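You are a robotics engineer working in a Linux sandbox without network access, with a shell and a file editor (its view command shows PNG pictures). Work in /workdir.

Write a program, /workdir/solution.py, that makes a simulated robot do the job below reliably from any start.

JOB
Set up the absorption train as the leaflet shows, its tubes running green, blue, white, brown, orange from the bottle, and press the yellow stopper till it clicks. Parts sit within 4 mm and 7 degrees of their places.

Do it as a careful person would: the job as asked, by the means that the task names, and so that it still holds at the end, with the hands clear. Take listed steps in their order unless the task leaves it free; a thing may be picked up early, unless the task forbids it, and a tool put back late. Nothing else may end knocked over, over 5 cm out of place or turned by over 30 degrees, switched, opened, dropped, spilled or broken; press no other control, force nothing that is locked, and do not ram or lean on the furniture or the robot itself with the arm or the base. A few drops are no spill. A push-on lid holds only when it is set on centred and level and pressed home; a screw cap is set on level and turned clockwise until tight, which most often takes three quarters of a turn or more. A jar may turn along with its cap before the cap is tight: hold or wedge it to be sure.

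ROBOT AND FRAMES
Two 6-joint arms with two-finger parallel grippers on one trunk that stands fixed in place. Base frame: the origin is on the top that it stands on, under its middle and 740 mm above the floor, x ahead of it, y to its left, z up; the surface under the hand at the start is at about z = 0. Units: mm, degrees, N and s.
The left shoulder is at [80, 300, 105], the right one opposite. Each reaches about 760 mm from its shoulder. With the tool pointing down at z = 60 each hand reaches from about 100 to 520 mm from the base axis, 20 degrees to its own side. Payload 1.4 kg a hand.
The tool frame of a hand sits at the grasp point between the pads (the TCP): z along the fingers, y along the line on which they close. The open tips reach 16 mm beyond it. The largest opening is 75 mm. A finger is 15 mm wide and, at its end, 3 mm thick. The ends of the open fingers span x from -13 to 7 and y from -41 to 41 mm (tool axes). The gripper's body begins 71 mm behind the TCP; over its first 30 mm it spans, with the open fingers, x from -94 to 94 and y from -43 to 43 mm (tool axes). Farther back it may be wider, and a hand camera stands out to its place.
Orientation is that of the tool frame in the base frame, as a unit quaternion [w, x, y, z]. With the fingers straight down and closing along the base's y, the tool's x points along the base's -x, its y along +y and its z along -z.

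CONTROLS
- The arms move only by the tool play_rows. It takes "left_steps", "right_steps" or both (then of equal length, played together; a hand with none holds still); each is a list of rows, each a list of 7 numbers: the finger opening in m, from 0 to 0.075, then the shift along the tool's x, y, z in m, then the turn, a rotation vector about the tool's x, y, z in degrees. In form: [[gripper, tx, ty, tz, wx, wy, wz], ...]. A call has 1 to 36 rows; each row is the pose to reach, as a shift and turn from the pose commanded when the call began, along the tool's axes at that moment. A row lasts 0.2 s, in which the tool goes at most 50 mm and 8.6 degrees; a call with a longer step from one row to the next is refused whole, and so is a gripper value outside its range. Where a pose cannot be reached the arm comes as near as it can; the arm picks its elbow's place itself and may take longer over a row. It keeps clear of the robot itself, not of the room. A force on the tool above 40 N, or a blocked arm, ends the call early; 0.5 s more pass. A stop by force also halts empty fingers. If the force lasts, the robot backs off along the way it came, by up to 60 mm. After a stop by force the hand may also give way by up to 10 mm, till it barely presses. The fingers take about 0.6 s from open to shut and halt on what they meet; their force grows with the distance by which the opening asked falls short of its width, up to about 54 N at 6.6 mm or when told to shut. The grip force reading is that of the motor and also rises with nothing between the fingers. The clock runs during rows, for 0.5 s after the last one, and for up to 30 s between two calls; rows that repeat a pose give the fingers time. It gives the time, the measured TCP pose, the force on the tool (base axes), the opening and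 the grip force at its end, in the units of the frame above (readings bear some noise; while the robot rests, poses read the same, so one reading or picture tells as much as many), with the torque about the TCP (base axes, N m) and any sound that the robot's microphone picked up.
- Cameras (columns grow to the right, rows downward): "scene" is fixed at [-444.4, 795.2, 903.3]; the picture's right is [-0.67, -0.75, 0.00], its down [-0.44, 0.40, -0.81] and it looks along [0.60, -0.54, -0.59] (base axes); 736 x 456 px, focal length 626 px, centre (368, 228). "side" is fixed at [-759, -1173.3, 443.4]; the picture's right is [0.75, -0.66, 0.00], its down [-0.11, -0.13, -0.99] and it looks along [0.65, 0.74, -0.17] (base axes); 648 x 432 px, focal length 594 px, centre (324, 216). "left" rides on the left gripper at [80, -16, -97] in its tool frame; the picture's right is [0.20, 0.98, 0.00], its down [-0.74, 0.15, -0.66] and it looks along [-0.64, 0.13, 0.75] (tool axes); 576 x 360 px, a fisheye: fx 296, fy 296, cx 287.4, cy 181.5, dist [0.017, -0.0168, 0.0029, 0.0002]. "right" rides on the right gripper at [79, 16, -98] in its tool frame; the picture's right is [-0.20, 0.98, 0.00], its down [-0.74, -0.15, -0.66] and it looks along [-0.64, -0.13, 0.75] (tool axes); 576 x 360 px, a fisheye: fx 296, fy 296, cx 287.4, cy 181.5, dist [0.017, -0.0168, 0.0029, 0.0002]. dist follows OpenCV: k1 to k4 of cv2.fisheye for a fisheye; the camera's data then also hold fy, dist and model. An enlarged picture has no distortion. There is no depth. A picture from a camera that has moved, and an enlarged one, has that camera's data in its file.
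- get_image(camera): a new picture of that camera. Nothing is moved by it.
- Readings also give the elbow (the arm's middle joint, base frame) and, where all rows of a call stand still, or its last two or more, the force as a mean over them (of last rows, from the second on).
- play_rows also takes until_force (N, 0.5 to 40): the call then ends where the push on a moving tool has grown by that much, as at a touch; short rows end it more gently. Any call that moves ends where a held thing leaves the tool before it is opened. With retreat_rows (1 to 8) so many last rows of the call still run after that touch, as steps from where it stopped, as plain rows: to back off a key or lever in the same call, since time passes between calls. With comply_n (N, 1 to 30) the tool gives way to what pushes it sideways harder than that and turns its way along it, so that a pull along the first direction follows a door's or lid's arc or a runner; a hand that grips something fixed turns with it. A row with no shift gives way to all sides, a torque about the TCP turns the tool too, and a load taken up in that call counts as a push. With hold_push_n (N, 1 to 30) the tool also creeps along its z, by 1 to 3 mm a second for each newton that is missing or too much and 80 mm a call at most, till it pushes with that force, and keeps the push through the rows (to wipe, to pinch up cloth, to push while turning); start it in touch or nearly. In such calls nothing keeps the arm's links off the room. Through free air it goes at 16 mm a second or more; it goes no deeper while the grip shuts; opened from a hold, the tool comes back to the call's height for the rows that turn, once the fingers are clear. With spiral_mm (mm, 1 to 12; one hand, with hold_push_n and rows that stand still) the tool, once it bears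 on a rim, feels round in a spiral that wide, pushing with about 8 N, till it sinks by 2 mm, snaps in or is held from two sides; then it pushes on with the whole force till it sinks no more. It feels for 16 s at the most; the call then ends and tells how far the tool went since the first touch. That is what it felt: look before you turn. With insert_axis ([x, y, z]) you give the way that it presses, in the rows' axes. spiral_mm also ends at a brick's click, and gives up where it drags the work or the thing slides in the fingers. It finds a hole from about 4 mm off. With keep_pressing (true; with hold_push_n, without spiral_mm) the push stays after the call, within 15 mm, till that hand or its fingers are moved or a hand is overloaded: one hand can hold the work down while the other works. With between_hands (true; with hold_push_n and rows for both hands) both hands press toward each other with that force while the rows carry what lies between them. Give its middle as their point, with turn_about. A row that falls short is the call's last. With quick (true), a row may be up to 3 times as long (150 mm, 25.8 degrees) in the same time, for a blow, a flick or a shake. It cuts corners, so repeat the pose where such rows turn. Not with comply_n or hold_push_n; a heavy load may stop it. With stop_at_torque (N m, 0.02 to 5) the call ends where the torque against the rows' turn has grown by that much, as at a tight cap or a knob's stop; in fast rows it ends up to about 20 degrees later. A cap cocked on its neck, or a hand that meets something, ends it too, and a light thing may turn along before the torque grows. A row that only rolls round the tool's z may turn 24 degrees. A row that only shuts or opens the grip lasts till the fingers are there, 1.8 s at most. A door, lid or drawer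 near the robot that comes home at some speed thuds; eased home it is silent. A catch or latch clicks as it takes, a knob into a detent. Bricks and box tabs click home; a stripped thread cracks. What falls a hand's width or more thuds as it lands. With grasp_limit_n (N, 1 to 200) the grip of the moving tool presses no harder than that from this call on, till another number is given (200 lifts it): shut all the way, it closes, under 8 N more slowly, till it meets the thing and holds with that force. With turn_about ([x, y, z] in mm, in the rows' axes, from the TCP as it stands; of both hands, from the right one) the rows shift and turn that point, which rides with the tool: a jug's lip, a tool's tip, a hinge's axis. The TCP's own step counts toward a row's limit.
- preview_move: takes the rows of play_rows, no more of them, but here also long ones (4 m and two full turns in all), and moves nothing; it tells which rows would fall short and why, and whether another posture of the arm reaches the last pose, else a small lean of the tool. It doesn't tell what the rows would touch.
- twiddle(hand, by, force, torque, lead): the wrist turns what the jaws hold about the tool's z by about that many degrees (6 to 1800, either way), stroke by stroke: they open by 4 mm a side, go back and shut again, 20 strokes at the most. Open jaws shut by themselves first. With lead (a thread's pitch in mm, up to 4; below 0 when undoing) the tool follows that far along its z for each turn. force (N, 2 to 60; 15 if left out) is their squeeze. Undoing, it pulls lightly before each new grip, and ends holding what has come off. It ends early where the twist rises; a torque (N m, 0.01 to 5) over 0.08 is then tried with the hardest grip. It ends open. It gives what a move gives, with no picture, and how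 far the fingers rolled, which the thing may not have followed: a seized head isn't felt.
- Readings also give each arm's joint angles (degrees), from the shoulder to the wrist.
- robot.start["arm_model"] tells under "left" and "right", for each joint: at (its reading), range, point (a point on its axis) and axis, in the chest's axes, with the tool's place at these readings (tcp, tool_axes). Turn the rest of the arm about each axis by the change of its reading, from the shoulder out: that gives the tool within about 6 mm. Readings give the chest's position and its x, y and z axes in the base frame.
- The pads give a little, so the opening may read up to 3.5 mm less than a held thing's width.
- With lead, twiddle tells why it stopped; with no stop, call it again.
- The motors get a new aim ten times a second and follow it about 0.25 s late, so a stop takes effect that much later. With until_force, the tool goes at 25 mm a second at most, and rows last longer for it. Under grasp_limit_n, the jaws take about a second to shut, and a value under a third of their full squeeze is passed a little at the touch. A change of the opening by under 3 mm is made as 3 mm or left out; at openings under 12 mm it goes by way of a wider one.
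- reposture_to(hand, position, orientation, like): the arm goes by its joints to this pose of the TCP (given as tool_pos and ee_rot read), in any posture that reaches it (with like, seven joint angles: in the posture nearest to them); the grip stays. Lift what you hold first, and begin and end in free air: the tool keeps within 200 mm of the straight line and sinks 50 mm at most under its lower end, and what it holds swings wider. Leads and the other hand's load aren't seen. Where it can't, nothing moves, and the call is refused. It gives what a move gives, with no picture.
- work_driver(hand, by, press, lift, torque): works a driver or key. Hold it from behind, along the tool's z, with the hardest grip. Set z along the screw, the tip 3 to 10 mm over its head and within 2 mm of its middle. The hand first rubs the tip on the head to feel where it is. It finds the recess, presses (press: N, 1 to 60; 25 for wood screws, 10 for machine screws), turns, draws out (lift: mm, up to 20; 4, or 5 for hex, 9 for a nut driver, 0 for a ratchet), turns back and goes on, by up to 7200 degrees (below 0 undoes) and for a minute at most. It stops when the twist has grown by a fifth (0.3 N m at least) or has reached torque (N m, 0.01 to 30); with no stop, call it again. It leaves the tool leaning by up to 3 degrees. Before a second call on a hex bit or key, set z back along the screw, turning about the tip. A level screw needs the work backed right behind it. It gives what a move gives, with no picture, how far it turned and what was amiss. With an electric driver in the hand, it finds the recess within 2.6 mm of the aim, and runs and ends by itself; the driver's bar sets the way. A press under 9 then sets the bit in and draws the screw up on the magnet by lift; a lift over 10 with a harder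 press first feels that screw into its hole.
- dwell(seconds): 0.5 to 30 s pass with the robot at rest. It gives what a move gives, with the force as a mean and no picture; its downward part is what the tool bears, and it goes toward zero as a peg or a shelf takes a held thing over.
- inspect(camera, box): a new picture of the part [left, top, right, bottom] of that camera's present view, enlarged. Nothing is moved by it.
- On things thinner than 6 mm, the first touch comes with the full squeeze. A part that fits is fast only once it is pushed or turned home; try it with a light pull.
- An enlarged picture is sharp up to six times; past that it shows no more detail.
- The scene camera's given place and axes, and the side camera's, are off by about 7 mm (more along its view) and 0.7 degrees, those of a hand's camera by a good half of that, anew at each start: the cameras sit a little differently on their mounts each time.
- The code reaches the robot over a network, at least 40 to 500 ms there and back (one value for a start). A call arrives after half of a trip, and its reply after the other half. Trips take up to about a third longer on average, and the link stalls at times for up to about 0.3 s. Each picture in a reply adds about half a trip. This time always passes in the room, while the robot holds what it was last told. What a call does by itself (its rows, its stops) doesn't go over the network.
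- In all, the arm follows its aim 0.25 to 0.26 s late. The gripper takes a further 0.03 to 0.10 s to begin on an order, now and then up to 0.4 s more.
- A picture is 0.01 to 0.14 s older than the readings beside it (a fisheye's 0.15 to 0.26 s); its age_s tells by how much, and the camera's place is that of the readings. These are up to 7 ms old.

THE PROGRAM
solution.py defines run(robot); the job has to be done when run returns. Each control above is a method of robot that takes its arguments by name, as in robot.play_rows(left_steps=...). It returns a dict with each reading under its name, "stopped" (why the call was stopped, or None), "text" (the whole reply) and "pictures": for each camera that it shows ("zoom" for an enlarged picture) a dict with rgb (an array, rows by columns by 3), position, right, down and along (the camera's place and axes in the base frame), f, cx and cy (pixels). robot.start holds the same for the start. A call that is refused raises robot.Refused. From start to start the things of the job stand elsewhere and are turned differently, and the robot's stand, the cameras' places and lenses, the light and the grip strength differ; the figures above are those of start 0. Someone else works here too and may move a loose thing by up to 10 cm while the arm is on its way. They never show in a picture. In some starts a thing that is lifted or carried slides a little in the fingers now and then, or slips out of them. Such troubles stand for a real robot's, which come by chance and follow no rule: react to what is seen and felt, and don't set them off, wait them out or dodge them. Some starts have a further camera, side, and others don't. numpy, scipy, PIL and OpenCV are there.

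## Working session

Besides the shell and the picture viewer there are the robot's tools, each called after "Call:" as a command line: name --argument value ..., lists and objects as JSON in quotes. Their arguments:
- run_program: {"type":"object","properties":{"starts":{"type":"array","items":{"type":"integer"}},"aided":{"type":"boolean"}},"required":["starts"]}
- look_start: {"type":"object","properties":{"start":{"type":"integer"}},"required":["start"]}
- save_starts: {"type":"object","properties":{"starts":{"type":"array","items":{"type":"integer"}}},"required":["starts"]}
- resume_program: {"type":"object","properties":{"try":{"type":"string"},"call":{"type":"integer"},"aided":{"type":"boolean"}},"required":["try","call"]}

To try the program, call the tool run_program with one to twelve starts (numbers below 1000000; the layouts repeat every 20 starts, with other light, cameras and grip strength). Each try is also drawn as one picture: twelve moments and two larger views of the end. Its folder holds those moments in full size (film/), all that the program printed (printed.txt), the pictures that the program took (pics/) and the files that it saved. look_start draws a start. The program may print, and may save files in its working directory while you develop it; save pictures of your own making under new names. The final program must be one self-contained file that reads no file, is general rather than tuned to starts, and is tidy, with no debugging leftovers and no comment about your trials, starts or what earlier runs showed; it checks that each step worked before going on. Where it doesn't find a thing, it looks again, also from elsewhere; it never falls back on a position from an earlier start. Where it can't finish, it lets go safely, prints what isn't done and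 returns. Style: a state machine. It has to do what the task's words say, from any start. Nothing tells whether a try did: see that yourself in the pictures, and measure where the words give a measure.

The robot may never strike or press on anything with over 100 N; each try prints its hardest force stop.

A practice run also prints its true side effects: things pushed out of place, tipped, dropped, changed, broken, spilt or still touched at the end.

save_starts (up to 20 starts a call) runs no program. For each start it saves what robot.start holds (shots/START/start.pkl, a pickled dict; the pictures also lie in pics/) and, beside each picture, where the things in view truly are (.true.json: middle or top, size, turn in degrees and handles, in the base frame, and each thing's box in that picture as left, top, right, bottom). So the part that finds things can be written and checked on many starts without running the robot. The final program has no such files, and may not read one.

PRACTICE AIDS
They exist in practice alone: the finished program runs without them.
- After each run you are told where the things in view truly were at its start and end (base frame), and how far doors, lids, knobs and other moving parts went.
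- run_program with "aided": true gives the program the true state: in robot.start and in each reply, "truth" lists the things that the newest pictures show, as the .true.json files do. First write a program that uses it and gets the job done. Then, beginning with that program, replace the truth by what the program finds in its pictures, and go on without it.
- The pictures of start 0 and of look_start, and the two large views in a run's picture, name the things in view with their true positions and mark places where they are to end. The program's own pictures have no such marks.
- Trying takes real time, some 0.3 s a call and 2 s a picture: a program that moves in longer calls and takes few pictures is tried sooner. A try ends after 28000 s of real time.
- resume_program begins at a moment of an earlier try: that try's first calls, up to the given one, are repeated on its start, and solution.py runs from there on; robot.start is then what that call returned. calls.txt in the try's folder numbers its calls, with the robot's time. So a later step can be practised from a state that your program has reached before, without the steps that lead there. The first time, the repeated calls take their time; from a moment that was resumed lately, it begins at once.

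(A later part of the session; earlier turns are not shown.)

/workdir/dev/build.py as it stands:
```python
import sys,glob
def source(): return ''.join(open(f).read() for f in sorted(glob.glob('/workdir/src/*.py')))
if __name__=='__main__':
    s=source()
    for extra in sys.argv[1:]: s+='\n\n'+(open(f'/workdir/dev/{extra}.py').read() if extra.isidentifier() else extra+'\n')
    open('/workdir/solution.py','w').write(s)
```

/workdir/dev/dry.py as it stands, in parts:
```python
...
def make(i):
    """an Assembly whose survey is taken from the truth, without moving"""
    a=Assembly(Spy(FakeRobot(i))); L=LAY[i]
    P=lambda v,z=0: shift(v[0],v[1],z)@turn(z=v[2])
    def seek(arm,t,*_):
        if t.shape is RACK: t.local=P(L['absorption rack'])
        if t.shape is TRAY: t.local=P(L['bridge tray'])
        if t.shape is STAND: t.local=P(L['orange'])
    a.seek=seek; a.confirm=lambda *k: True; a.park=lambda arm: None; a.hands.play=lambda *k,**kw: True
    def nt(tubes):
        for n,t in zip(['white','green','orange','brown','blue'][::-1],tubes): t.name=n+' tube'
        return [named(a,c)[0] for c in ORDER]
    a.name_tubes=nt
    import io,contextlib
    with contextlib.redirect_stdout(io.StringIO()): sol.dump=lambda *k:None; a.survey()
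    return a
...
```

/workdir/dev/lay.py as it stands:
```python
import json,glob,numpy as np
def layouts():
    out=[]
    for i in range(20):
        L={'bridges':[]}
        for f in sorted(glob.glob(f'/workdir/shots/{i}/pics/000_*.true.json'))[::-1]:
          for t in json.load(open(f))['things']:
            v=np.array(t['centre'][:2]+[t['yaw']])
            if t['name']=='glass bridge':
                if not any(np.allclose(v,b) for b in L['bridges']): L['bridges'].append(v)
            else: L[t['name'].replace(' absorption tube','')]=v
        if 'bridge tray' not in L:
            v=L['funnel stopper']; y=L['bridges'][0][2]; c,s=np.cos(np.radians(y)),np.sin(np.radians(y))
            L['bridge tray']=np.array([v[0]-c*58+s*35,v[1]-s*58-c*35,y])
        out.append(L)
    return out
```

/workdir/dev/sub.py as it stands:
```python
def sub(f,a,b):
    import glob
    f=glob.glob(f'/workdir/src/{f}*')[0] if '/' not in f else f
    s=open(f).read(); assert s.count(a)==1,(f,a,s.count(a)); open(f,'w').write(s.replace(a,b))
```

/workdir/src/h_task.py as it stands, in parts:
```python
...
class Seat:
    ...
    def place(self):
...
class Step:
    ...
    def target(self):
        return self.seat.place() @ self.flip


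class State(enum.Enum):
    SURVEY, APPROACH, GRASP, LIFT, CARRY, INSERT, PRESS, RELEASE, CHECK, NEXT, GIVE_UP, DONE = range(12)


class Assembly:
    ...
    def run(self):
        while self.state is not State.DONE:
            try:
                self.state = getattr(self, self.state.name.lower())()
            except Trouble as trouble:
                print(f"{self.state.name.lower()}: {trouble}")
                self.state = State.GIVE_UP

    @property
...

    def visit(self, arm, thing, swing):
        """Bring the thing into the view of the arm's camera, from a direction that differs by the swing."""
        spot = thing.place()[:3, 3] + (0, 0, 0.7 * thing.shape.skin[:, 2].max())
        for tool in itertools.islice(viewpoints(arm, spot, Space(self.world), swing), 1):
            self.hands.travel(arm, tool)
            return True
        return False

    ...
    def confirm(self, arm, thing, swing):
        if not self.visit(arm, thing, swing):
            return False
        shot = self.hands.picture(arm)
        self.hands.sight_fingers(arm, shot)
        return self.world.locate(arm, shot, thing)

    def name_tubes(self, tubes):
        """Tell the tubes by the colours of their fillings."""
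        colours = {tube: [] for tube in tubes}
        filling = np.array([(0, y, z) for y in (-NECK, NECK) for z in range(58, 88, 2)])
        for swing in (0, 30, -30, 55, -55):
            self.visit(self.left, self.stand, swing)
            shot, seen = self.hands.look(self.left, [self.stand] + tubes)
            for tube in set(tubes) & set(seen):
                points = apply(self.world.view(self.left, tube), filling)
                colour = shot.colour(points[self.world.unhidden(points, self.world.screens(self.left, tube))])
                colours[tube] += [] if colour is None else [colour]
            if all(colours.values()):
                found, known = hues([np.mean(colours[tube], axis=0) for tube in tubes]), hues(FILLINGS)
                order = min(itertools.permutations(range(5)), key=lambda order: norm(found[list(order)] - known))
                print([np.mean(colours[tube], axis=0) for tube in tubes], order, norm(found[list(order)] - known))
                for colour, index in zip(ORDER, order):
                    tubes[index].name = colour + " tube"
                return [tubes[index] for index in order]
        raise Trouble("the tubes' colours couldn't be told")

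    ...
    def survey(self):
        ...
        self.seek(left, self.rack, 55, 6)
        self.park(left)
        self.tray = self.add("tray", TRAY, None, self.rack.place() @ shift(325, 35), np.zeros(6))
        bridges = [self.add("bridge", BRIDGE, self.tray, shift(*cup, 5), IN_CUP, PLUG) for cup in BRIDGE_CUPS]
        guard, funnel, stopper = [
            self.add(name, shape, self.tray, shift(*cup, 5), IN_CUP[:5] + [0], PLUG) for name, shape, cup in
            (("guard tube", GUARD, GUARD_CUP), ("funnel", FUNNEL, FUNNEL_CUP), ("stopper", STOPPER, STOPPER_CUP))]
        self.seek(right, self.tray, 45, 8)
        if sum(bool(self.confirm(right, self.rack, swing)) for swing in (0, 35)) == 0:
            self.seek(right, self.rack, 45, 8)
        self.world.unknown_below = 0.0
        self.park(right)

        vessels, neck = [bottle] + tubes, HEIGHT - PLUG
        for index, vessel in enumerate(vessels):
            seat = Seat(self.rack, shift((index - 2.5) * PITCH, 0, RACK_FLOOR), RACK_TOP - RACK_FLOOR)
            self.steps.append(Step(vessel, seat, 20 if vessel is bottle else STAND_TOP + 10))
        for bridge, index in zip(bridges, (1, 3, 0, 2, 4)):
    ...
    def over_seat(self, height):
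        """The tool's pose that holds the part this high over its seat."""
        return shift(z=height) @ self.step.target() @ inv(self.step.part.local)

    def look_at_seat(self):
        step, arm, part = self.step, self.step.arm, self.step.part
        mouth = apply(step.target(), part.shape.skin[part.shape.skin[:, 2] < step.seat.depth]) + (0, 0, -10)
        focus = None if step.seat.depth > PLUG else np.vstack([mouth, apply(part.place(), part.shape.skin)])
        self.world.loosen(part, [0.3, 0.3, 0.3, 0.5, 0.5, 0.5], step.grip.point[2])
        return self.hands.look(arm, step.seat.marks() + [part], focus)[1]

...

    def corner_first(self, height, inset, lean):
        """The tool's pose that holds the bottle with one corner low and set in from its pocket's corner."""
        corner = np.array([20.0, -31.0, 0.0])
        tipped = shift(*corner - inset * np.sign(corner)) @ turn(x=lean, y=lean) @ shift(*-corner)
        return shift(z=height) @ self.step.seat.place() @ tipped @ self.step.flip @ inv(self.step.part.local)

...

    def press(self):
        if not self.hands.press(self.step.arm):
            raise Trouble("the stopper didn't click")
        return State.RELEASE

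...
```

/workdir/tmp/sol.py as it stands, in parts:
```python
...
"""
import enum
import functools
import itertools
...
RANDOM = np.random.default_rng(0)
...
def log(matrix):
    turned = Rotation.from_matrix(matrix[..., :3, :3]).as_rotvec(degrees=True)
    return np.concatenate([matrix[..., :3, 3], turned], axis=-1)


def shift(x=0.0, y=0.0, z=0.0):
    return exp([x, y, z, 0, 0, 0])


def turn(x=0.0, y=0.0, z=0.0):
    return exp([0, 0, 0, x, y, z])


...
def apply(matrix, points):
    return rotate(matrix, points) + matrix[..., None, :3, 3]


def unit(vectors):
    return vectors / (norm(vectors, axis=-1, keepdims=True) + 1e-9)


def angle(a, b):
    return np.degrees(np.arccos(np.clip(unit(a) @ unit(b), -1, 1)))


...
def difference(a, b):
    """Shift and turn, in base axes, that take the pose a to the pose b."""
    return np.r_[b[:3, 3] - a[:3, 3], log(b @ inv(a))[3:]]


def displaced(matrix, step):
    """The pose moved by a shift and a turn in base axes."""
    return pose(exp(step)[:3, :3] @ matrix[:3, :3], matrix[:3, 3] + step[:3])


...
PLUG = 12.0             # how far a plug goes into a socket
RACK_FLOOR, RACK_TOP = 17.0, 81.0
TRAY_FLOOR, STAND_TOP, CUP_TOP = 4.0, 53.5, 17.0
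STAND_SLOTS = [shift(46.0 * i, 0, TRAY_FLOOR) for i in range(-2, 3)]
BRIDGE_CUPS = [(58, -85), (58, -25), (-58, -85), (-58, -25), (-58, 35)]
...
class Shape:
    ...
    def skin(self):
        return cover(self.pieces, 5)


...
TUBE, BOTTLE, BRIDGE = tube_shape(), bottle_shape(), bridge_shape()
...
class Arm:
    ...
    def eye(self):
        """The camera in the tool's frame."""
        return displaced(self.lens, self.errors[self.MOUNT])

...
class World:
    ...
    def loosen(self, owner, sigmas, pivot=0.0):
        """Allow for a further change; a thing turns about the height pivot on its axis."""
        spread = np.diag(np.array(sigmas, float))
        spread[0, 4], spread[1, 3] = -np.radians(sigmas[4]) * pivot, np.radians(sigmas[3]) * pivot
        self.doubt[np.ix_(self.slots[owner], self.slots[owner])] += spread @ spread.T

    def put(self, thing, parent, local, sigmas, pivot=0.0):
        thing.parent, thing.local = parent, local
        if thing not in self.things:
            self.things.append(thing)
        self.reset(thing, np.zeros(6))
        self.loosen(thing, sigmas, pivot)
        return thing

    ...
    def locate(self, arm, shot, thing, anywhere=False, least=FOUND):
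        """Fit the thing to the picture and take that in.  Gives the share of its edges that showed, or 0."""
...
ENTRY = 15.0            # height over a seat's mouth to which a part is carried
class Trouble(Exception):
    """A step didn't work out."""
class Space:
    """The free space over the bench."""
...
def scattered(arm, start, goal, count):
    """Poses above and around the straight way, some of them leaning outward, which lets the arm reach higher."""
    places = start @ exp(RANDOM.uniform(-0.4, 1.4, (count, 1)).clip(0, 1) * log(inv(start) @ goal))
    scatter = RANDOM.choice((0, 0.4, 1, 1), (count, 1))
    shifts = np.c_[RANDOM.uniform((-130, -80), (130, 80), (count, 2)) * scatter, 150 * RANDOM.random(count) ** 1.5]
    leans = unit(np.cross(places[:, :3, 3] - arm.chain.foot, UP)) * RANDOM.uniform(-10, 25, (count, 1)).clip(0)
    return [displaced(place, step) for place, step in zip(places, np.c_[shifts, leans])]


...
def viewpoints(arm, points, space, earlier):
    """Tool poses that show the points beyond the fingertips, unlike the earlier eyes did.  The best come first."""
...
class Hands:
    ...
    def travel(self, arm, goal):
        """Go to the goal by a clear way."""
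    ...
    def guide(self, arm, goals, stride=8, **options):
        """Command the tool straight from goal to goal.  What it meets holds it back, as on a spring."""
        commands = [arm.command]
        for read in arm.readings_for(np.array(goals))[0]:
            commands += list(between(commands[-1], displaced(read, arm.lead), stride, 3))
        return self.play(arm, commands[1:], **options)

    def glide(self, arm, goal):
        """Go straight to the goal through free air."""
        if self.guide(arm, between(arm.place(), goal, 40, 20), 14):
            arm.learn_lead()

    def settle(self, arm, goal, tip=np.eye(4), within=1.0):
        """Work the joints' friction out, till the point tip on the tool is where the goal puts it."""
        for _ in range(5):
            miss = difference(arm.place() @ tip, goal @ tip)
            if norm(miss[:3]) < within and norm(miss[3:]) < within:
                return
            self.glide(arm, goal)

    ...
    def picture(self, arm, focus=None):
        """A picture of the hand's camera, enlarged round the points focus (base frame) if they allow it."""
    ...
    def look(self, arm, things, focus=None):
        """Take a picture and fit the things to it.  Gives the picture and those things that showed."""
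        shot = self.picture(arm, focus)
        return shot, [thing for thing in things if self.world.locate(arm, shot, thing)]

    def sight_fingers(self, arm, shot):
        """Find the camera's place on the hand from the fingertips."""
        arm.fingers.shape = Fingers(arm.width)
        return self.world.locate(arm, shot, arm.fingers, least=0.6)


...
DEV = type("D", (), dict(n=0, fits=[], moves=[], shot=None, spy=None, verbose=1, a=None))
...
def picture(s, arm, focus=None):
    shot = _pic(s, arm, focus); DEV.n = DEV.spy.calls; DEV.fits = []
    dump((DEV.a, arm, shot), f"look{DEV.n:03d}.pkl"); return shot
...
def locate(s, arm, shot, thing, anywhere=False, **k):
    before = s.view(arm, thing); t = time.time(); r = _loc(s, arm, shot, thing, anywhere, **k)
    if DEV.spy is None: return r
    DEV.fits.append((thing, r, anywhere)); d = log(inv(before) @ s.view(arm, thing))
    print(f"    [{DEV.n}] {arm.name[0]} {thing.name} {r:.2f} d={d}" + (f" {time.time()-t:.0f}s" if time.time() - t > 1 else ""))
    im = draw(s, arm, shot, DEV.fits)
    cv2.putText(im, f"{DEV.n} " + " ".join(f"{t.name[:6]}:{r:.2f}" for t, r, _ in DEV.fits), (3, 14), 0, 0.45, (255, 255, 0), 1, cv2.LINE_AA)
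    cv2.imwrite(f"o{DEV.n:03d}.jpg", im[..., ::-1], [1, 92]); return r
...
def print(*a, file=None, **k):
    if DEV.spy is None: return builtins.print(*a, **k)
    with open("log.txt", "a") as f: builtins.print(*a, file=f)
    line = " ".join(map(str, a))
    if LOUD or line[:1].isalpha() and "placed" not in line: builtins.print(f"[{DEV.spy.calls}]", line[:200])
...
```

```bash
cd /workdir && cp -r src tmp/src_v1 && cat > tmp/e5.py <<'E'
import sys; sys.path.insert(0,'dev')
from sub import sub
sub('f_','''    return [displaced(place, step) for place, step in zip(places, np.c_[shifts, leans])]''',
'''    steps = np.c_[shifts, leans] * np.linspace(0.45, 1.15, count)[:, None]
    return [displaced(place, step) for place, step in zip(places, steps)]''')
s=open('src/h_task.py').read()
i=s.index('    def visit'); j=s.index('    def name_tubes')
s=s[:i]+'''    def view_of(self, arm, thing, eyes, reach=0.0):
        """A picture of the thing and its surroundings, from another side than the eyes so far."""
        points = apply(thing.place(), thing.shape.skin[RANDOM.integers(len(thing.shape.skin), size=60)])
        points[:, :2] += RANDOM.uniform(-reach, reach, (60, 2))
        for tool in viewpoints(arm, points, Space(self.world), eyes)[:3]:
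            with contextlib.suppress(Trouble):
                self.hands.travel(arm, tool)
                break
        eyes.append((arm.place() @ arm.eye())[:3, 3])
        shot = self.hands.picture(arm)
        self.hands.sight_fingers(arm, shot)
        return shot

    def seek(self, arm, thing, reach, turned):
        """Search for a thing round the place where it is thought to be, till two views agree on it."""
        parent, local, eyes = thing.parent, thing.local, []
        for grown in (1, 1, 1.3, 1.5, 1.5):
            self.world.put(thing, parent, local, np.array([reach, reach, 0, 0, 0, turned]) * grown)
            if (self.world.locate(arm, self.view_of(arm, thing, eyes, reach * grown), thing, anywhere=True)
                    and self.world.locate(arm, self.view_of(arm, thing, eyes), thing)):
                return
        self.world.put(thing, parent, local, [reach, reach, 0, 0, 0, turned])
        raise Trouble(f"the {thing.name} wasn't found")

'''+s[j:]
open('src/h_task.py','w').write(s)
sub('h_','''        colours = {tube: [] for tube in tubes}
''','''        colours, eyes = {tube: [] for tube in tubes}, []
''')
sub('h_','''        for swing in (0, 30, -30, 55, -55):
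            self.visit(self.left, self.stand, swing)
            shot, seen = self.hands.look(self.left, [self.stand] + tubes)
''','''        for _ in range(5):
            shot = self.view_of(self.left, self.stand, eyes)
            seen = [thing for thing in [self.stand] + tubes if self.world.locate(self.left, shot, thing)]
''')
sub('h_','''        if sum(bool(self.confirm(right, self.rack, swing)) for swing in (0, 35)) == 0:
''','''        eyes = []
        if not any([self.world.locate(right, self.view_of(right, self.rack, eyes), self.rack) for _ in range(2)]):
''')
sub('a_','import enum\n','import contextlib\nimport enum\n')
sub('a_','''np.clip(unit(a) @ unit(b), -1, 1)''','''np.clip(unit(a) @ unit(b), -1, 1)''')
s=open('src/h_task.py').read()
i=s.index('    def corner_first'); j=s.index('    def press(self)')
s=s[:i]+'''    def tipped(self, height, inset, lean, twist=0.0):
        """The tool's pose that holds the bottle with one corner low and set in from its pocket's corner."""
        side = (-1) ** self.step.tries
        corner = np.array([20.0 * side, -31.0, 0.0])
        tipped = shift(*corner - inset * np.sign(corner)) @ turn(lean, side * lean, twist) @ shift(*-corner)
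        return shift(z=height) @ self.step.target() @ tipped @ inv(self.step.part.local)

    def height(self):
        """How high the held part is over its seat."""
        return (inv(self.step.target()) @ self.step.part.place())[2, 3]

    def tip_in(self):
        """The bottle's pocket is tight: put a corner in, slide it to the walls, and right the bottle along them."""
        arm, tip, top, tipped = self.arm, self.step.part.local, self.step.seat.depth, self.tipped
        self.hands.settle(arm, tipped(top + 4, 2.8, 5), tip)
        self.look_at_seat()
        self.hands.settle(arm, tipped(top + 4, 2.8, 5), tip)
        self.hands.guide(arm, [tipped(top - 6, 2.8, 5), tipped(top - 7, -4, 5), tipped(top - 16, -4, 4)], 2)
        print(self.height())
        if self.height() > top - 4:
            self.hands.guide(arm, [tipped(top - 9, -4, 4, 3), tipped(top - 9, -4, 3, -3), tipped(top - 16, -3, 2)], 1)
            print("wiggled", self.height())
        if self.height() < top - 4:
            self.hands.guide(arm, [tipped(RACK_LEDGE - 4, -2, 3)], 4)
            print(self.height())
            self.hands.guide(arm, [tipped(RACK_LEDGE - 10, -2, -0.5), tipped(RACK_LEDGE - 16, 0, 0)], 1)
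            print(self.height())
        return self.height() < RACK_LEDGE - 6

    def lower_in(self):
        arm, top = self.arm, self.step.seat.depth
        self.hands.settle(arm, self.over_seat(top + 3), self.step.part.local)
        self.hands.guide(arm, [self.over_seat(max(top - 22, 0))], 4)
        print(self.height())
        return self.height() < top - 7

    def insert(self):
        step, arm, part = self.step, self.step.arm, self.step.part
        self.hands.glide(arm, self.over_seat(step.seat.depth + 12))
        self.look_at_seat()
        if not (self.tip_in() if part.shape is BOTTLE else self.lower_in()):
            raise Trouble(f"the {part.name} doesn't go in")
        self.hands.guide(arm, [self.over_seat(height) for height in (15, -8) if height < self.height()])
        print(self.height())
        self.look_at_seat()
        print(self.height())
        if self.height() > 3.5:
            raise Trouble(f"the {part.name} doesn't go home")
        return State.RELEASE

    def retry(self):
        """Take up the step again after trouble."""
        step, arm, part = self.step, self.step.arm, self.step.part
        step.tries += 1
        if step.tries > 4:
            return State.GIVE_UP
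        if part.parent is arm and arm.width > step.grip.width - 4.5:
            clear = step.seat.depth + ENTRY - self.height()
            if clear > 0 and norm(difference(step.target(), part.place())[:2]) < 20:
                self.hands.glide(arm, shift(z=clear) @ arm.place())
            self.world.loosen(part, [3, 1, 3, 4, 4, 4], step.grip.point[2])
            return State.CARRY
        return State.GIVE_UP

'''+s[j:]
open('src/h_task.py','w').write(s)
sub('h_','CHECK, NEXT, GIVE_UP, DONE = range(12)','CHECK, NEXT, RETRY, GIVE_UP, DONE = range(13)')
sub('h_','self.state = State.GIVE_UP\n','self.state = State.RETRY if self.steps else State.GIVE_UP\n')
sub('b_','RACK_FLOOR, RACK_TOP = 17.0, 81.0\n','RACK_FLOOR, RACK_TOP = 17.0, 81.0\nRACK_LEDGE = 30.0       # height of the lower guide plate over the floor of the rack\n')
s=open('dev/dry.py').read()
s=s.replace("a.confirm=lambda *k: True;","a.view_of=lambda *k: None; a.world.locate=lambda *k: True;")
open('dev/dry.py','w').write(s)
E
python3 tmp/e5.py; python3 dev/build.py tail; python3 dev/dry.py 0
```

```text
 0 b:l   2> -2 t15 c-5 | g:l -50>-54 t25 c 2 | o:l -43>-47 t25 c 2 | f:l -75>-77 t50 c 9 | s:r  60> 58 t55 c 8 | s:l  -9> -9 t33 c16
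```

Call:
run_program --starts '[1,2,6,7,8]'

```text
start 1: the program ran to its end; ended at 163 s after 92 calls; force stops 0; side effects: at bottle is still touched; picture: runs/022_start1/film.png
truly, at the start (base frame, mm): absorption rack middle [318.0, 67.0, 41.0], turned -94.0 degrees; two-necked bottle middle [283.0, 376.0, 64.0], turned -89.0 degrees; green absorption tube middle [404.0, 332.0, 63.0], turned -89.0 degrees; blue absorption tube middle [403.0, 470.0, 63.0], turned -89.0 degrees; white absorption tube middle [405.0, 286.0, 63.0], turned -89.0 degrees; brown absorption tube middle [403.0, 423.0, 63.0], turned -89.0 degrees; orange absorption tube middle [404.0, 378.0, 63.0], turned -89.0 degrees; glass bridge middle [264.0, -199.0, 30.0], turned -88.0 degrees; glass bridge middle [268.0, -315.0, 30.0], turned -88.0 degrees; glass bridge middle [324.0, -198.0, 30.0], turned -88.0 degrees; glass bridge middle [328.0, -313.0, 30.0], turned -88.0 degrees; glass bridge middle [384.0, -196.0, 30.0], turned -88.0 degrees; guard tube middle [447.0, -302.0, 49.0], turned -88.0 degrees; dropping funnel middle [444.0, -202.0, 57.0], turned -88.0 degrees; funnel stopper middle [388.0, -312.0, 21.0], turned 92.0 degrees; bridge tray middle [351.0, -255.0, 9.0], turned -88.0 degrees
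truly, at the end (base frame, mm): absorption rack middle [318.0, 67.0, 41.0], turned -94.0 degrees; two-necked bottle middle [326.0, 191.0, 110.0], turned -94.0 degrees; green absorption tube middle [404.0, 332.0, 63.0], turned -89.0 degrees; blue absorption tube middle [403.0, 470.0, 63.0], turned -89.0 degrees; white absorption tube middle [405.0, 286.0, 63.0], turned -89.0 degrees; brown absorption tube middle [403.0, 423.0, 63.0], turned -89.0 degrees; orange absorption tube middle [404.0, 378.0, 63.0], turned -89.0 degrees; glass bridge middle [264.0, -199.0, 30.0], turned -88.0 degrees; glass bridge middle [268.0, -315.0, 30.0], turned -88.0 degrees; glass bridge middle [324.0, -198.0, 30.0], turned -88.0 degrees; glass bridge middle [328.0, -313.0, 30.0], turned -88.0 degrees; glass bridge middle [384.0, -196.0, 30.0], turned -88.0 degrees; guard tube middle [447.0, -302.0, 49.0], turned -88.0 degrees; dropping funnel middle [444.0, -202.0, 57.0], turned -88.0 degrees; funnel stopper middle [388.0, -312.0, 21.0], turned 92.0 degrees; absorption tube tray middle [353.0, 377.0, 27.0], turned -89.0 degrees
[43] insert: the bottle doesn't go in
[53] wiggled 64.44119796327269
[53] insert: the bottle doesn't go in
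[64] wiggled 52.425132876524444
[66] insert: the bottle doesn't go in
[80] insert: the bottle doesn't go in
[92] insert: the bottle doesn't go in
[92] Not done: bottle, green tube, blue tube, white tube, brown tube, orange tube, bridge, bridge, bridge, bridge, bridge, guard tube, funnel, stopper, stopper
[92] real 20.809148144

start 2: the program ran to its end; ended at 164 s after 93 calls; force stops 0; side effects: at bottle is still touched; picture: runs/022_start2/film.png
truly, at the start (base frame, mm): absorption rack middle [298.0, 64.0, 41.0], turned -92.0 degrees; two-necked bottle middle [281.0, 399.0, 64.0], turned -93.0 degrees; green absorption tube middle [400.0, 348.0, 63.0], turned -93.0 degrees; blue absorption tube middle [407.0, 485.0, 63.0], turned -93.0 degrees; white absorption tube middle [398.0, 302.0, 63.0], turned -93.0 degrees; brown absorption tube middle [405.0, 439.0, 63.0], turned -93.0 degrees; orange absorption tube middle [402.0, 393.0, 63.0], turned -93.0 degrees; glass bridge middle [270.0, -202.0, 30.0], turned -90.0 degrees; glass bridge middle [270.0, -318.0, 30.0], turned -90.0 degrees; glass bridge middle [330.0, -202.0, 30.0], turned -90.0 degrees; glass bridge middle [330.0, -318.0, 30.0], turned -90.0 degrees; glass bridge middle [390.0, -202.0, 30.0], turned -90.0 degrees; guard tube middle [450.0, -310.0, 49.0], turned -90.0 degrees; dropping funnel middle [450.0, -210.0, 57.0], turned -90.0 degrees; funnel stopper middle [390.0, -318.0, 21.0], turned 90.0 degrees; bridge tray middle [355.0, -260.0, 9.0], turned -90.0 degrees
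truly, at the end (base frame, mm): absorption rack middle [298.0, 64.0, 41.0], turned -92.0 degrees; two-necked bottle middle [301.0, 189.0, 110.0], turned -92.0 degrees; green absorption tube middle [400.0, 348.0, 63.0], turned -93.0 degrees; blue absorption tube middle [407.0, 485.0, 63.0], turned -93.0 degrees; white absorption tube middle [398.0, 302.0, 63.0], turned -93.0 degrees; brown absorption tube middle [405.0, 439.0, 63.0], turned -93.0 degrees; orange absorption tube middle [402.0, 393.0, 63.0], turned -93.0 degrees; glass bridge middle [270.0, -202.0, 30.0], turned -90.0 degrees; glass bridge middle [270.0, -318.0, 30.0], turned -90.0 degrees; glass bridge middle [330.0, -202.0, 30.0], turned -90.0 degrees; glass bridge middle [330.0, -318.0, 30.0], turned -90.0 degrees; glass bridge middle [390.0, -202.0, 30.0], turned -90.0 degrees; guard tube middle [450.0, -310.0, 49.0], turned -90.0 degrees; dropping funnel middle [450.0, -210.0, 57.0], turned -90.0 degrees; funnel stopper middle [390.0, -318.0, 21.0], turned 90.0 degrees; absorption tube tray middle [351.0, 396.0, 27.0], turned -93.0 degrees
[48] insert: the bottle doesn't go in
[58] insert: the bottle doesn't go in
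[69] insert: the bottle doesn't go in
[80] wiggled 64.84049003834699
[80] insert: the bottle doesn't go in
[93] insert: the bottle doesn't go in
[93] Not done: bottle, green tube, blue tube, white tube, brown tube, orange tube, bridge, bridge, bridge, bridge, bridge, guard tube, funnel, stopper, stopper
[93] real 21.590616033

start 6: the program ran to its end; ended at 192 s after 88 calls; force stops 0; side effects: at bottle is still touched; picture: runs/022_start6/film.png
truly, at the start (base frame, mm): absorption rack middle [263.0, 101.0, 41.0], turned -94.0 degrees; two-necked bottle middle [239.0, 433.0, 64.0], turned -88.0 degrees; green absorption tube middle [361.0, 390.0, 63.0], turned -88.0 degrees; blue absorption tube middle [357.0, 528.0, 63.0], turned -88.0 degrees; white absorption tube middle [363.0, 344.0, 63.0], turned -88.0 degrees; brown absorption tube middle [359.0, 482.0, 63.0], turned -88.0 degrees; orange absorption tube middle [360.0, 436.0, 63.0], turned -88.0 degrees; glass bridge middle [220.0, -152.0, 30.0], turned -90.0 degrees; glass bridge middle [220.0, -268.0, 30.0], turned -90.0 degrees; glass bridge middle [280.0, -152.0, 30.0], turned -90.0 degrees; glass bridge middle [280.0, -268.0, 30.0], turned -90.0 degrees; glass bridge middle [340.0, -152.0, 30.0], turned -90.0 degrees; guard tube middle [400.0, -260.0, 49.0], turned -90.0 degrees; dropping funnel middle [400.0, -160.0, 57.0], turned -90.0 degrees; funnel stopper middle [340.0, -268.0, 21.0], turned 90.0 degrees; bridge tray middle [305.0, -210.0, 9.0], turned -90.0 degrees
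truly, at the end (base frame, mm): absorption rack middle [263.0, 101.0, 41.0], turned -94.0 degrees; two-necked bottle middle [272.0, 226.0, 111.0], turned -94.0 degrees; green absorption tube middle [361.0, 390.0, 63.0], turned -88.0 degrees; blue absorption tube middle [357.0, 528.0, 63.0], turned -88.0 degrees; white absorption tube middle [363.0, 344.0, 63.0], turned -88.0 degrees; brown absorption tube middle [359.0, 482.0, 63.0], turned -88.0 degrees; orange absorption tube middle [360.0, 436.0, 63.0], turned -88.0 degrees; glass bridge middle [220.0, -152.0, 30.0], turned -90.0 degrees; glass bridge middle [220.0, -268.0, 30.0], turned -90.0 degrees; glass bridge middle [280.0, -152.0, 30.0], turned -90.0 degrees; glass bridge middle [280.0, -268.0, 30.0], turned -90.0 degrees; glass bridge middle [340.0, -152.0, 30.0], turned -90.0 degrees; guard tube middle [400.0, -260.0, 49.0], turned -90.0 degrees; dropping funnel middle [400.0, -160.0, 57.0], turned -90.0 degrees; funnel stopper middle [340.0, -268.0, 21.0], turned 90.0 degrees; absorption tube tray middle [309.0, 435.0, 27.0], turned -88.0 degrees
[44] insert: the bottle doesn't go in
[55] wiggled 64.06370244277842
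[55] insert: the bottle doesn't go in
[67] insert: the bottle doesn't go in
[78] wiggled 64.18185655632865
[78] insert: the bottle doesn't go in
[88] insert: the bottle doesn't go in
[88] Not done: bottle, green tube, blue tube, white tube, brown tube, orange tube, bridge, bridge, bridge, bridge, bridge, guard tube, funnel, stopper, stopper
[88] real 22.155597784

start 7: the program ran to its end; ended at 140 s after 77 calls; force stops 0; side effects: at bottle is still touched; picture: runs/022_start7/film.png
truly, at the start (base frame, mm): absorption rack middle [268.0, 158.0, 41.0], turned -96.0 degrees; two-necked bottle middle [222.0, 478.0, 64.0], turned -92.0 degrees; green absorption tube middle [342.0, 429.0, 63.0], turned -92.0 degrees; blue absorption tube middle [345.0, 566.0, 63.0], turned -92.0 degrees; white absorption tube middle [340.0, 383.0, 63.0], turned -92.0 degrees; brown absorption tube middle [344.0, 520.0, 63.0], turned -92.0 degrees; orange absorption tube middle [343.0, 474.0, 63.0], turned -92.0 degrees; glass bridge middle [220.0, -102.0, 30.0], turned -90.0 degrees; glass bridge middle [220.0, -218.0, 30.0], turned -90.0 degrees; glass bridge middle [280.0, -102.0, 30.0], turned -90.0 degrees; glass bridge middle [280.0, -218.0, 30.0], turned -90.0 degrees; glass bridge middle [340.0, -102.0, 30.0], turned -90.0 degrees; guard tube middle [400.0, -210.0, 49.0], turned -90.0 degrees; dropping funnel middle [400.0, -110.0, 57.0], turned -90.0 degrees; funnel stopper middle [340.0, -218.0, 21.0], turned 90.0 degrees; bridge tray middle [305.0, -160.0, 9.0], turned -90.0 degrees
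truly, at the end (base frame, mm): absorption rack middle [268.0, 158.0, 41.0], turned -96.0 degrees; two-necked bottle middle [281.0, 283.0, 111.0], turned -96.0 degrees; green absorption tube middle [342.0, 429.0, 63.0], turned -92.0 degrees; blue absorption tube middle [345.0, 566.0, 63.0], turned -92.0 degrees; white absorption tube middle [340.0, 383.0, 63.0], turned -92.0 degrees; brown absorption tube middle [344.0, 520.0, 63.0], turned -92.0 degrees; orange absorption tube middle [343.0, 474.0, 63.0], turned -92.0 degrees; glass bridge middle [220.0, -102.0, 30.0], turned -90.0 degrees; glass bridge middle [220.0, -218.0, 30.0], turned -90.0 degrees; glass bridge middle [280.0, -102.0, 30.0], turned -90.0 degrees; glass bridge middle [280.0, -218.0, 30.0], turned -90.0 degrees; glass bridge middle [340.0, -102.0, 30.0], turned -90.0 degrees; guard tube middle [400.0, -210.0, 49.0], turned -90.0 degrees; dropping funnel middle [400.0, -110.0, 57.0], turned -90.0 degrees; funnel stopper middle [340.0, -218.0, 21.0], turned 90.0 degrees; absorption tube tray middle [292.0, 476.0, 27.0], turned -92.0 degrees
[38] lift: the bottle isn't in the hand
[40] carry: the bottle and its place aren't both seen
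[51] insert: the bottle doesn't go in
[63] insert: the bottle doesn't go in
[77] insert: the bottle doesn't go in
[77] Not done: bottle, green tube, blue tube, white tube, brown tube, orange tube, bridge, bridge, bridge, bridge, bridge, guard tube, funnel, stopper, stopper
[77] real 19.714786282

start 8: the program ran to its end; ended at 83 s after 29 calls; force stops 0; side effects: none; picture: runs/022_start8/film.png
truly, at the start (base frame, mm): absorption rack middle [213.0, -35.0, 41.0], turned -86.0 degrees; two-necked bottle middle [186.0, 289.0, 64.0], turned -91.0 degrees; green absorption tube middle [305.0, 240.0, 63.0], turned -89.0 degrees; blue absorption tube middle [301.0, 378.0, 63.0], turned -88.0 degrees; white absorption tube middle [307.0, 194.0, 63.0], turned -88.0 degrees; brown absorption tube middle [303.0, 332.0, 63.0], turned -88.0 degrees; orange absorption tube middle [302.0, 286.0, 63.0], turned -88.0 degrees; glass bridge middle [170.0, -302.0, 30.0], turned -90.0 degrees; glass bridge middle [170.0, -418.0, 30.0], turned -90.0 degrees; glass bridge middle [230.0, -302.0, 30.0], turned -90.0 degrees; glass bridge middle [230.0, -418.0, 30.0], turned -90.0 degrees; glass bridge middle [290.0, -302.0, 30.0], turned -90.0 degrees; guard tube middle [350.0, -410.0, 49.0], turned -90.0 degrees; dropping funnel middle [350.0, -310.0, 57.0], turned -90.0 degrees; funnel stopper middle [290.0, -418.0, 21.0], turned 90.0 degrees; absorption tube tray middle [253.0, 285.0, 27.0], turned -88.0 degrees
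truly, at the end (base frame, mm): absorption rack middle [213.0, -35.0, 41.0], turned -86.0 degrees; two-necked bottle middle [186.0, 289.0, 64.0], turned -91.0 degrees; green absorption tube middle [305.0, 240.0, 63.0], turned -89.0 degrees; blue absorption tube middle [301.0, 378.0, 63.0], turned -88.0 degrees; white absorption tube middle [307.0, 194.0, 63.0], turned -88.0 degrees; brown absorption tube middle [303.0, 332.0, 63.0], turned -88.0 degrees; orange absorption tube middle [302.0, 286.0, 63.0], turned -88.0 degrees; glass bridge middle [170.0, -302.0, 30.0], turned -90.0 degrees; glass bridge middle [170.0, -418.0, 30.0], turned -90.0 degrees; glass bridge middle [230.0, -302.0, 30.0], turned -90.0 degrees; glass bridge middle [230.0, -418.0, 30.0], turned -90.0 degrees; glass bridge middle [290.0, -302.0, 30.0], turned -90.0 degrees; guard tube middle [350.0, -410.0, 49.0], turned -90.0 degrees; dropping funnel middle [350.0, -310.0, 57.0], turned -90.0 degrees; funnel stopper middle [290.0, -418.0, 21.0], turned 90.0 degrees; absorption tube tray middle [253.0, 285.0, 27.0], turned -88.0 degrees
[29] approach: the left arm was stopped on its way
[29] Not done: bottle, green tube, blue tube, white tube, brown tube, orange tube, bridge, bridge, bridge, bridge, bridge, guard tube, funnel, stopper, stopper
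[29] real 19.905864943
```

```bash
cd /workdir && for k in 1 6; do echo "#### $k"; awk '/== insert bottle/,/give_up/' runs/022_start$k/log.txt | cut -c1-130 | grep -v "l rack\|n=1 " | head -48; done; tail -12 runs/022_start8/log.txt | cut -c1-200;  awk '/== approach bottle/,/== insert/' runs/022_start7/log.txt | cut -c1-150 | head -30
```

```text
#### 1
== insert bottle call 36 t=65.7
  (37) l n=4 at [317.4 198.2 180.6] lag [-1.9  1.  -2.9  0.4  1.   0.3] F [ 1.9 -0.6  0.3] w 39.5 g 50.9   
    [38] l bottle 0.73 d=[-0. -0. -0. -0.  0. -0.]
  (39) l n=3 at [313.2 193.3 176.4] lag [-1.1  1.  -3.2 -0.1  1.3 -0.2] F [ 1.1 -0.1 -0.2] w 39.5 g 51.3   
    [40] l bottle 0.74 d=[ 0.2  0.   0.   0.  -0.1  0. ]
  (41) l n=16 at [310.  191.2 161.1] lag [ 1.5  3.8  1.4  1.3 -0.2  0.2] F [ 1.7 -0.3  1.7] w 39.5 g 50.9   
56.41452077021883
  (42) l n=6 at [312.6 193.4 139.5] lag [ 0.2  2.6  2.6  1.4 -0.5 -0.1] F [-1.3  1.2  3.3] w 39.5 g 51.4   
34.672818914459825
  (43) l n=18 at [316.5 199.1 137.2] lag [-2.9  1.9 15.1 -0.2 -1.  -0.1] F [-1.2  0.2  9.2] w 39.5 g 51.0   
31.917376825661833
insert: the bottle doesn't go in
== retry bottle call 43 t=79.7
  (44) l n=5 at [316.9 198.  185. ] lag [-1.  -0.1 -2.2 -0.1  0.7 -0.1] F [-1.4  1.4 -3.9] w 39.5 g 51.1   
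== carry bottle call 44 t=81.3
  (45) l n=3 at [275.5 202.2 185.6] lag [ 1.2  0.3 -1.2 -0.2  0.4  0.1] F [ 1.5 -0.2 -0.9] w 39.5 g 51.2   
    [46] l bottle 0.68 d=[-0.2  0.1  0.   0.   0.1 -0.1] 1s
== insert bottle call 46 t=82.5
  (47) l n=4 at [315.7 199.3 180.3] lag [-1.9  1.5 -2.6  0.4  0.6  0.5] F [-2.6 -0.4 -2.7] w 39.5 g 50.9   
    [48] l bottle 0.72 d=[-0.  -0.1 -0.  -0.   0.  -0. ]
  (49) l n=3 at [313.5 203.6 176.2] lag [-0.6  0.8 -3.2  0.8  1.2  0.1] F [ 2.3 -2.7  1.8] w 39.5 g 51.0   
    [51] l bottle 0.69 d=[ 0.1  0.   0.   0.  -0.1  0.1]
  (52) l n=16 at [308.6 207.  169.1] lag [-0.2 -1.4 10.1 -1.2 -0.9 -0. ] F [0.5 0.6 7.3] w 39.5 g 50.9   
64.64627926611806
  (53) l n=22 at [312.5 203.6 169.3] lag [-0.1 -0.4 11.9 -1.5 -1.5 -0.8] F [0.6 1.9 8.6] w 39.5 g 51.0   
wiggled 64.44119796327269
insert: the bottle doesn't go in
== retry bottle call 53 t=97.3
  (54) l n=3 at [312.3 203.6 181.6] lag [-0.9  0.9 -5.1  0.4  1.   0.1] F [-0.7  0.3 -3.7] w 39.5 g 50.8   
== carry bottle call 54 t=98.6
  (55) l n=3 at [274.1 202.9 185.3] lag [ 0.3  1.  -3.3  0.1  0.9 -0.2] F [ 0.1  0.6 -1.8] w 39.5 g 50.4   
    [56] l bottle 0.69 d=[-0.1 -0.1  0.  -0.   0.1 -0.1] 1s
== insert bottle call 56 t=99.8
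  (57) l n=4 at [315.1 199.3 182.7] lag [-2.8  1.7 -2.2  0.4  0.8  0.2] F [-2.5  0.  -3. ] w 39.5 g 51.2   
    [58] l bottle 0.70 d=[ 0.1 -0.   0.  -0.  -0.1  0. ]
  (59) l n=3 at [313.7 193.3 176.6] lag [-0.5  0.7 -3.1 -0.   1.2  0. ] F [ 1.8 -0.4 -0.2] w 39.5 g 50.3   
    [62] l bottle 0.74 d=[ 0.1  0.  -0.  -0.  -0.1  0.1]
  (63) l n=17 at [307.4 193.1 169.6] lag [ 0.2  4.1  9.6  1.  -1.4 -0. ] F [ 1.8 -2.4  7.7] w 39.5 g 50.8   
65.1281206142971
  (64) l n=21 at [312.4 194.8 157.5] lag [ 0.8  1.8 -1.1  0.9 -0.2 -0.2] F [-0.6  1.6 -2.6] w 39.5 g 50.9   
wiggled 52.425132876524444
  (65) l n=6 at [312.6 194.7 140. ] lag [ 1.7  2.3  2.7  0.5  0.  -0.3] F [1.4 0.2 4.3] w 39.5 g 51.1   
34.995719216231834
  (66) l n=18 at [316.1 200.3 137.6] lag [-1.9  1.5 15.  -0.4 -1.  -0.2] F [-1.9 -0.5 10.7] w 39.5 g 51.2   
32.25361093479259
insert: the bottle doesn't go in
== retry bottle call 66 t=121.5
  (67) l n=5 at [314.9 200.7 185. ] lag [-1.7  0.6 -2.7  0.1  0.7  0. ] F [-3.1  0.2 -5.1] w 39.5 g 51.2   
#### 6
== insert bottle call 35 t=77.8
  (36) l n=4 at [268.3 225.4 180. ] lag [-2.8  1.1 -3.   0.7  0.7 -0.1] F [-1.1 -0.6 -2.8] w 39.4 g 50.7   
    [37] l bottle 0.72 d=[-0.  -0.   0.   0.  -0.   0.2]
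  (38) l n=3 at [265.  218.7 177.6] lag [-1.2 -0.1 -1.8  0.2  0.9 -0.3] F [ 2.4 -0.4  0.2] w 39.4 g 50.8   
    [41] l bottle 0.70 d=[ 0.1  0.   0.   0.  -0.1  0.1]
  (42) l n=17 at [260.7 217.2 159. ] lag [ 1.1  2.2  1.6  1.  -0.6  0. ] F [ 0.9  0.1 -0.3] w 39.4 g 51.3   
54.90611135038168
  (43) l n=6 at [263.7 220.5 139.4] lag [ 0.3  2.1  4.7  0.8 -0.8  0. ] F [-1.  -1.1  8.6] w 39.4 g 51.5   
35.07151048023408
  (44) l n=19 at [269.3 225.  137.8] lag [-1.1  0.5 17.6 -0.6 -2.1 -0.1] F [-0.2 -1.5 13.1] w 39.4 g 50.8   
33.05124474208104
insert: the bottle doesn't go in
== retry bottle call 44 t=98.2
  (45) l n=6 at [268.4 226.2 182.5] lag [-2.4  0.5 -2.8 -0.1  0.5 -0.3] F [-1.   1.2 -1. ] w 39.4 g 50.6   
== carry bottle call 45 t=100.4
  (46) l n=3 at [227.  227.8 185.6] lag [ 0.7  0.9 -0.7 -0.1  0.2 -0.2] F [ 1.4 -0.1  0.3] w 39.4 g 51.6   
    [47] l bottle 0.66 d=[-0.9 -4.4  0.6 -3.   0.6  0. ] 1s
== insert bottle call 47 t=102.1
  (48) l n=4 at [265.5 223.8 177.5] lag [-3.6  0.4 -4.1  0.5  0.8  0. ] F [-1.1 -0.4 -2.5] w 39.4 g 50.9   
    [49] l bottle 0.70 d=[ 0.1  0.   0.   0.  -0.   0.1]
  (50) l n=3 at [264.5 229.8 176.8] lag [-2.3  0.7 -2.3  0.8  0.9  0.1] F [ 1.7 -1.5  0.5] w 39.4 g 51.1   
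    [52] l bottle 0.66 d=[ 0.   0.  -0.  -0.  -0.  -0.1]
  (54) l n=16 at [260.2 233.1 168.7] lag [-2.  -0.9 11.  -1.1 -1.3 -0.2] F [-1.   1.5  9.4] w 39.4 g 50.9   
65.24034999373433
  (55) l n=22 at [265.5 228.9 168. ] lag [-0.4 -0.7 11.9 -0.9 -1.7 -0.4] F [-0.4  2.1  9.6] w 39.4 g 51.3   
wiggled 64.06370244277842
insert: the bottle doesn't go in
== retry bottle call 55 t=121.6
  (56) l n=3 at [266.5 228.3 180.9] lag [-1.7  0.6 -4.3  0.8  0.6 -0.3] F [ 0.4  0.4 -3.2] w 39.4 g 51.0   
== carry bottle call 56 t=123.2
  (57) l n=3 at [224.8 228.  183.5] lag [-1.4 -0.1 -3.5  0.1  0.7 -0.1] F [-0.1  0.  -2.2] w 39.4 g 50.6   
    [58] l bottle 0.65 d=[-0.1 -2.5  0.4 -1.6  0.  -0.3] 1s
== insert bottle call 58 t=124.8
  (59) l n=4 at [266.2 223.7 178.2] lag [-4.4 -0.4 -5.2  0.3  1.1 -0.2] F [-1.3  0.4 -2.7] w 39.4 g 50.9   
    [60] l bottle 0.68 d=[ 0.1 -0.1 -0.1 -0.1 -0.1  0.2]
  (61) l n=3 at [263.8 219.6 177.4] lag [-3.2 -0.5 -3.   0.2  1.  -0. ] F [ 0.7 -0.3 -1. ] w 39.4 g 51.0   
    [64] l bottle 0.66 d=[ 0.1  0.   0.1  0.1 -0.  -0. ]
  (65) l n=17 at [261.2 218.  157.3] lag [ 0.5  1.7  0.1  0.6 -0.3 -0.2] F [ 2.  -0.2  0.5] w 39.4 g 51.1   
53.810399892687585
  (66) l n=6 at [263.9 221.1 138.7] lag [-0.7  1.5  4.2  0.6 -0.6  0.3] F [ 0.6 -2.5  6.9] w 39.4 g 51.3   
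34.99562679353957
  (67) l n=19 at [267.4 225.9 136.7] lag [-4.2  0.2 16.8 -0.4 -1.3  0.1] F [-3.6 -0.5 13.1] w 39.4 g 51.1   
32.702193363404234
insert: the bottle doesn't go in
== retry bottle call 67 t=146.2
  (68) l n=6 at [268.8 227.1 182.1] lag [-1.6 -0.1 -3.   0.1  0.7 -0. ] F [-1.9 -0.4 -3.3] w 39.4 g 51.1   
== carry bottle call 68 t=148.4
  (69) l n=3 at [225.8 229.1 184. ] lag [-0.2 -0.2 -1.7 -0.1  0.4 -0.3] F [ 1.1 -0.3 -1.5] w 39.4 g 51.5   
    [25] r rack 0.75 d=[-15.7   8.4   0.9  -0.2   0.6   0.7]
  (26) r n=22 at [ 213.7 -142.8  186.6] lag [-0.  -1.   0.7 -0.  -0.2 -0.4] F [-0.3  0.1  0.3] w 75.0 g 0.1   
    [27] r fingers 0.89 d=[ 0.  0.  0.  0. -0.  0.]
    [27] r rack 0.91 d=[-1.1  0.1  0.3 -0.4  0.4 -0. ]
  (28) r n=35 at [ 281.6 -453.8  250.4] lag [ 0.5 -0.3  1.4 -0.4 -0.4  0.2] F [0.6 1.5 0. ] w 75.0 g 0.1   
== approach bottle call 28 t=79.3
  (29) l n=11 at [200.2 283.4 131.9] lag [ 1.6  4.6  9.5 -0.2  0.   0.6] F [0.2 1.4 1.7] w 55.9 g 0.0  SHORT ['left hand out of reach, approached as far as the arm can'] 
approach: the left arm was stopped on its way
== retry bottle call 29 t=83.3
== give_up bottle call 29 t=83.3
Not done: bottle, green tube, blue tube, white tube, brown tube, orange tube, bridge, bridge, bridge, bridge, bridge, guard tube, funnel, stopper, stopper
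real 19.905864943
== approach bottle call 28 t=59.2
  (29) l n=8 at [237.7 481.8 125.1] lag [ 1.5  1.1  1.7  0.  -0.6 -0.2] F [0.9 0.5 1.6] w 56.0 g 0.1   
    [30] l tube stand 0.79 d=[-0.6 -0.9  0.3 -0.4  0.1  0.1]
    [30] l bottle 0.76 d=[-0.5 -0.9 -0.8  0.4 -0.   0.3]
   grasp az -2 tilt 15 point [ 0.  0. 88.]
== grasp bottle call 30 t=62.5
  (31) l n=1 at [234.  480.6 123.1] lag [ 1.8  1.7  1.7 -0.  -0.6 -0.1] F [1.6 0.2 0.7] w 56.0 g 0.1   
  (32) l n=3 at [231.5 477.1  91.8] lag [ 0.  -0.9  1.3 -0.2 -0.1  0. ] F [1.  2.2 0.9] w 56.0 g 0.1   
    [33] l bottle 0.80 d=[ 0.1  0.7  0.3  0.1  0.1 -0.2]
    [33] l fingers 0.00 d=[ 0. -0.  0.  0.  0.  0.]
  (34) l n=1 at [231.9 478.2  91.6] lag [-1.1 -1.2  1.  -0.4  0.1  0.2] F [1.1 0.7 0.3] w 56.0 g 0.1   
  (35) l n=1 at [232.5 478.5  91.9] lag [-1.5 -1.6  1.  -0.5  0.3  0.3] F [ 0.2 -1.  -0.2] w 56.0 g 0.1   
  (36) l n=3 at [233.7 479.8  91.7] lag [-0.4 -0.3  0.7 -0.   0.1  0.2] F [-1.   0.5  0. ] w 39.6 g 44.2 {'grasp_limit_n': 50}  
== lift bottle call 36 t=69.7
  (37) l n=2 at [233.8 480.  108.3] lag [-1.  -1.1 -2.4 -0.6  0.3  0.2] F [ 0.4 -0.4 -1.3] w 39.0 g 41.5   
    [38] l bottle 0.00 d=[ 0.  0. -0. -0. -0.  0.]
lift: the bottle isn't in the hand
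== retry bottle call 38 t=70.8
== carry bottle call 38 t=70.8
  (39) l n=10 at [244.8 288.1 184.9] lag [-1.4 -0.9 -0.3 -0.3  0.7 -0.3] F [ 0.6  0.3 -0.5] w 39.0 g 45.3   
    [40] l rack 0.86 d=[-0.1 -0.6 -0.9 -0.1  0.1 -0.1]
    [40] l bottle 0.00 d=[ 0. -0.  0.  0. -0. -0.] 1s
carry: the bottle and its place aren't both seen
== retry bottle call 40 t=75.7
== carry bottle call 40 t=75.7
  (41) l n=2 at [245.3 288.2 184.8] lag [-1.3 -0.6  0.5 -0.2  0.7 -0.1] F [2.  0.6 3. ] w 39.0 g 45.3   
    [42] l rack 0.86 d=[-0.3  0.3  0.   0.  -0.   0.1]
    [42] l bottle 0.74 d=[  3.2  -3.2 -15.1   0.   -1.6   0.1]
== insert bottle call 42 t=78.6
```

```bash
cd /workdir && python3 -c "
import json;d=json.load(open('shots/1/pics/000_scene.true.json'));print([t for t in d['things'] if 'bottle' in t['name'] or 'rack' in t['name']])"; ls runs/022_start1/state*; cat > dev/exp.py <<'E'
RESUME='/workdir/runs/022_start1/state043.pkl'
def experiment(a):
    H=a.hands; st=a.step; part=st.part; arm=a.arm
    def at(h,tx,ty,x=0,y=0): return st.target()@shift(x,y,64)@turn(tx,ty)@shift(z=h-64)@inv(part.local)
    def rel(): return log(inv(st.target())@part.place())
    H.guide(arm,[at(40,0,0)],2); a.look_at_seat()
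    np.set_printoptions(precision=2)
    for k,(tx,ty) in enumerate([(0,0),(0,0),(1,0),(-1,0),(0,1),(0,-1),(1,1),(-1,-1),(1,-1),(-1,1),(0,0),(2,0),(-2,0),(0,2),(0,-2),(0,0)]):
        H.guide(arm,[at(39,tx,ty)],3); H.guide(arm,[at(38,tx,ty)],3); r0=rel()
        H.guide(arm,[at(25,tx,ty)],2); r1=rel(); a.look_at_seat()
        t=[t for t in DEV.spy.truth if 'bottle' in t['name']]
        builtins.print(tx,ty,r0,r1,rel(),arm.force[2],[t[0]['centre'],t[0]['yaw']] if t else '')
E
python3 dev/build.py tail exp
```

```text
[{'name': 'absorption rack', 'centre': [318.0, 67.0, 41.0], 'size': [324.0, 100.0, 81.0], 'yaw': -94.0, 'tilt': 0, 'foot_top_z': [0.0, 81.0], 'box': [315, 158, 370, 301]}, {'name': 'two-necked bottle', 'centre': [283.0, 376.0, 64.0], 'size': [40.0, 62.0, 120.0], 'yaw': -89.0, 'tilt': 0, 'foot_top_z': [4.0, 124.0], 'box': [364, 334, 387, 378]}]
runs/022_start1/state000.pkl
runs/022_start1/state026.pkl
runs/022_start1/state028.pkl
runs/022_start1/state032.pkl
runs/022_start1/state034.pkl
runs/022_start1/state036.pkl
runs/022_start1/state043.pkl
runs/022_start1/state044.pkl
runs/022_start1/state046.pkl
runs/022_start1/state053.pkl
runs/022_start1/state054.pkl
runs/022_start1/state056.pkl
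runs/022_start1/state066.pkl
runs/022_start1/state067.pkl
runs/022_start1/state069.pkl
runs/022_start1/state080.pkl
runs/022_start1/state081.pkl
runs/022_start1/state083.pkl
runs/022_start1/state092.pkl
```

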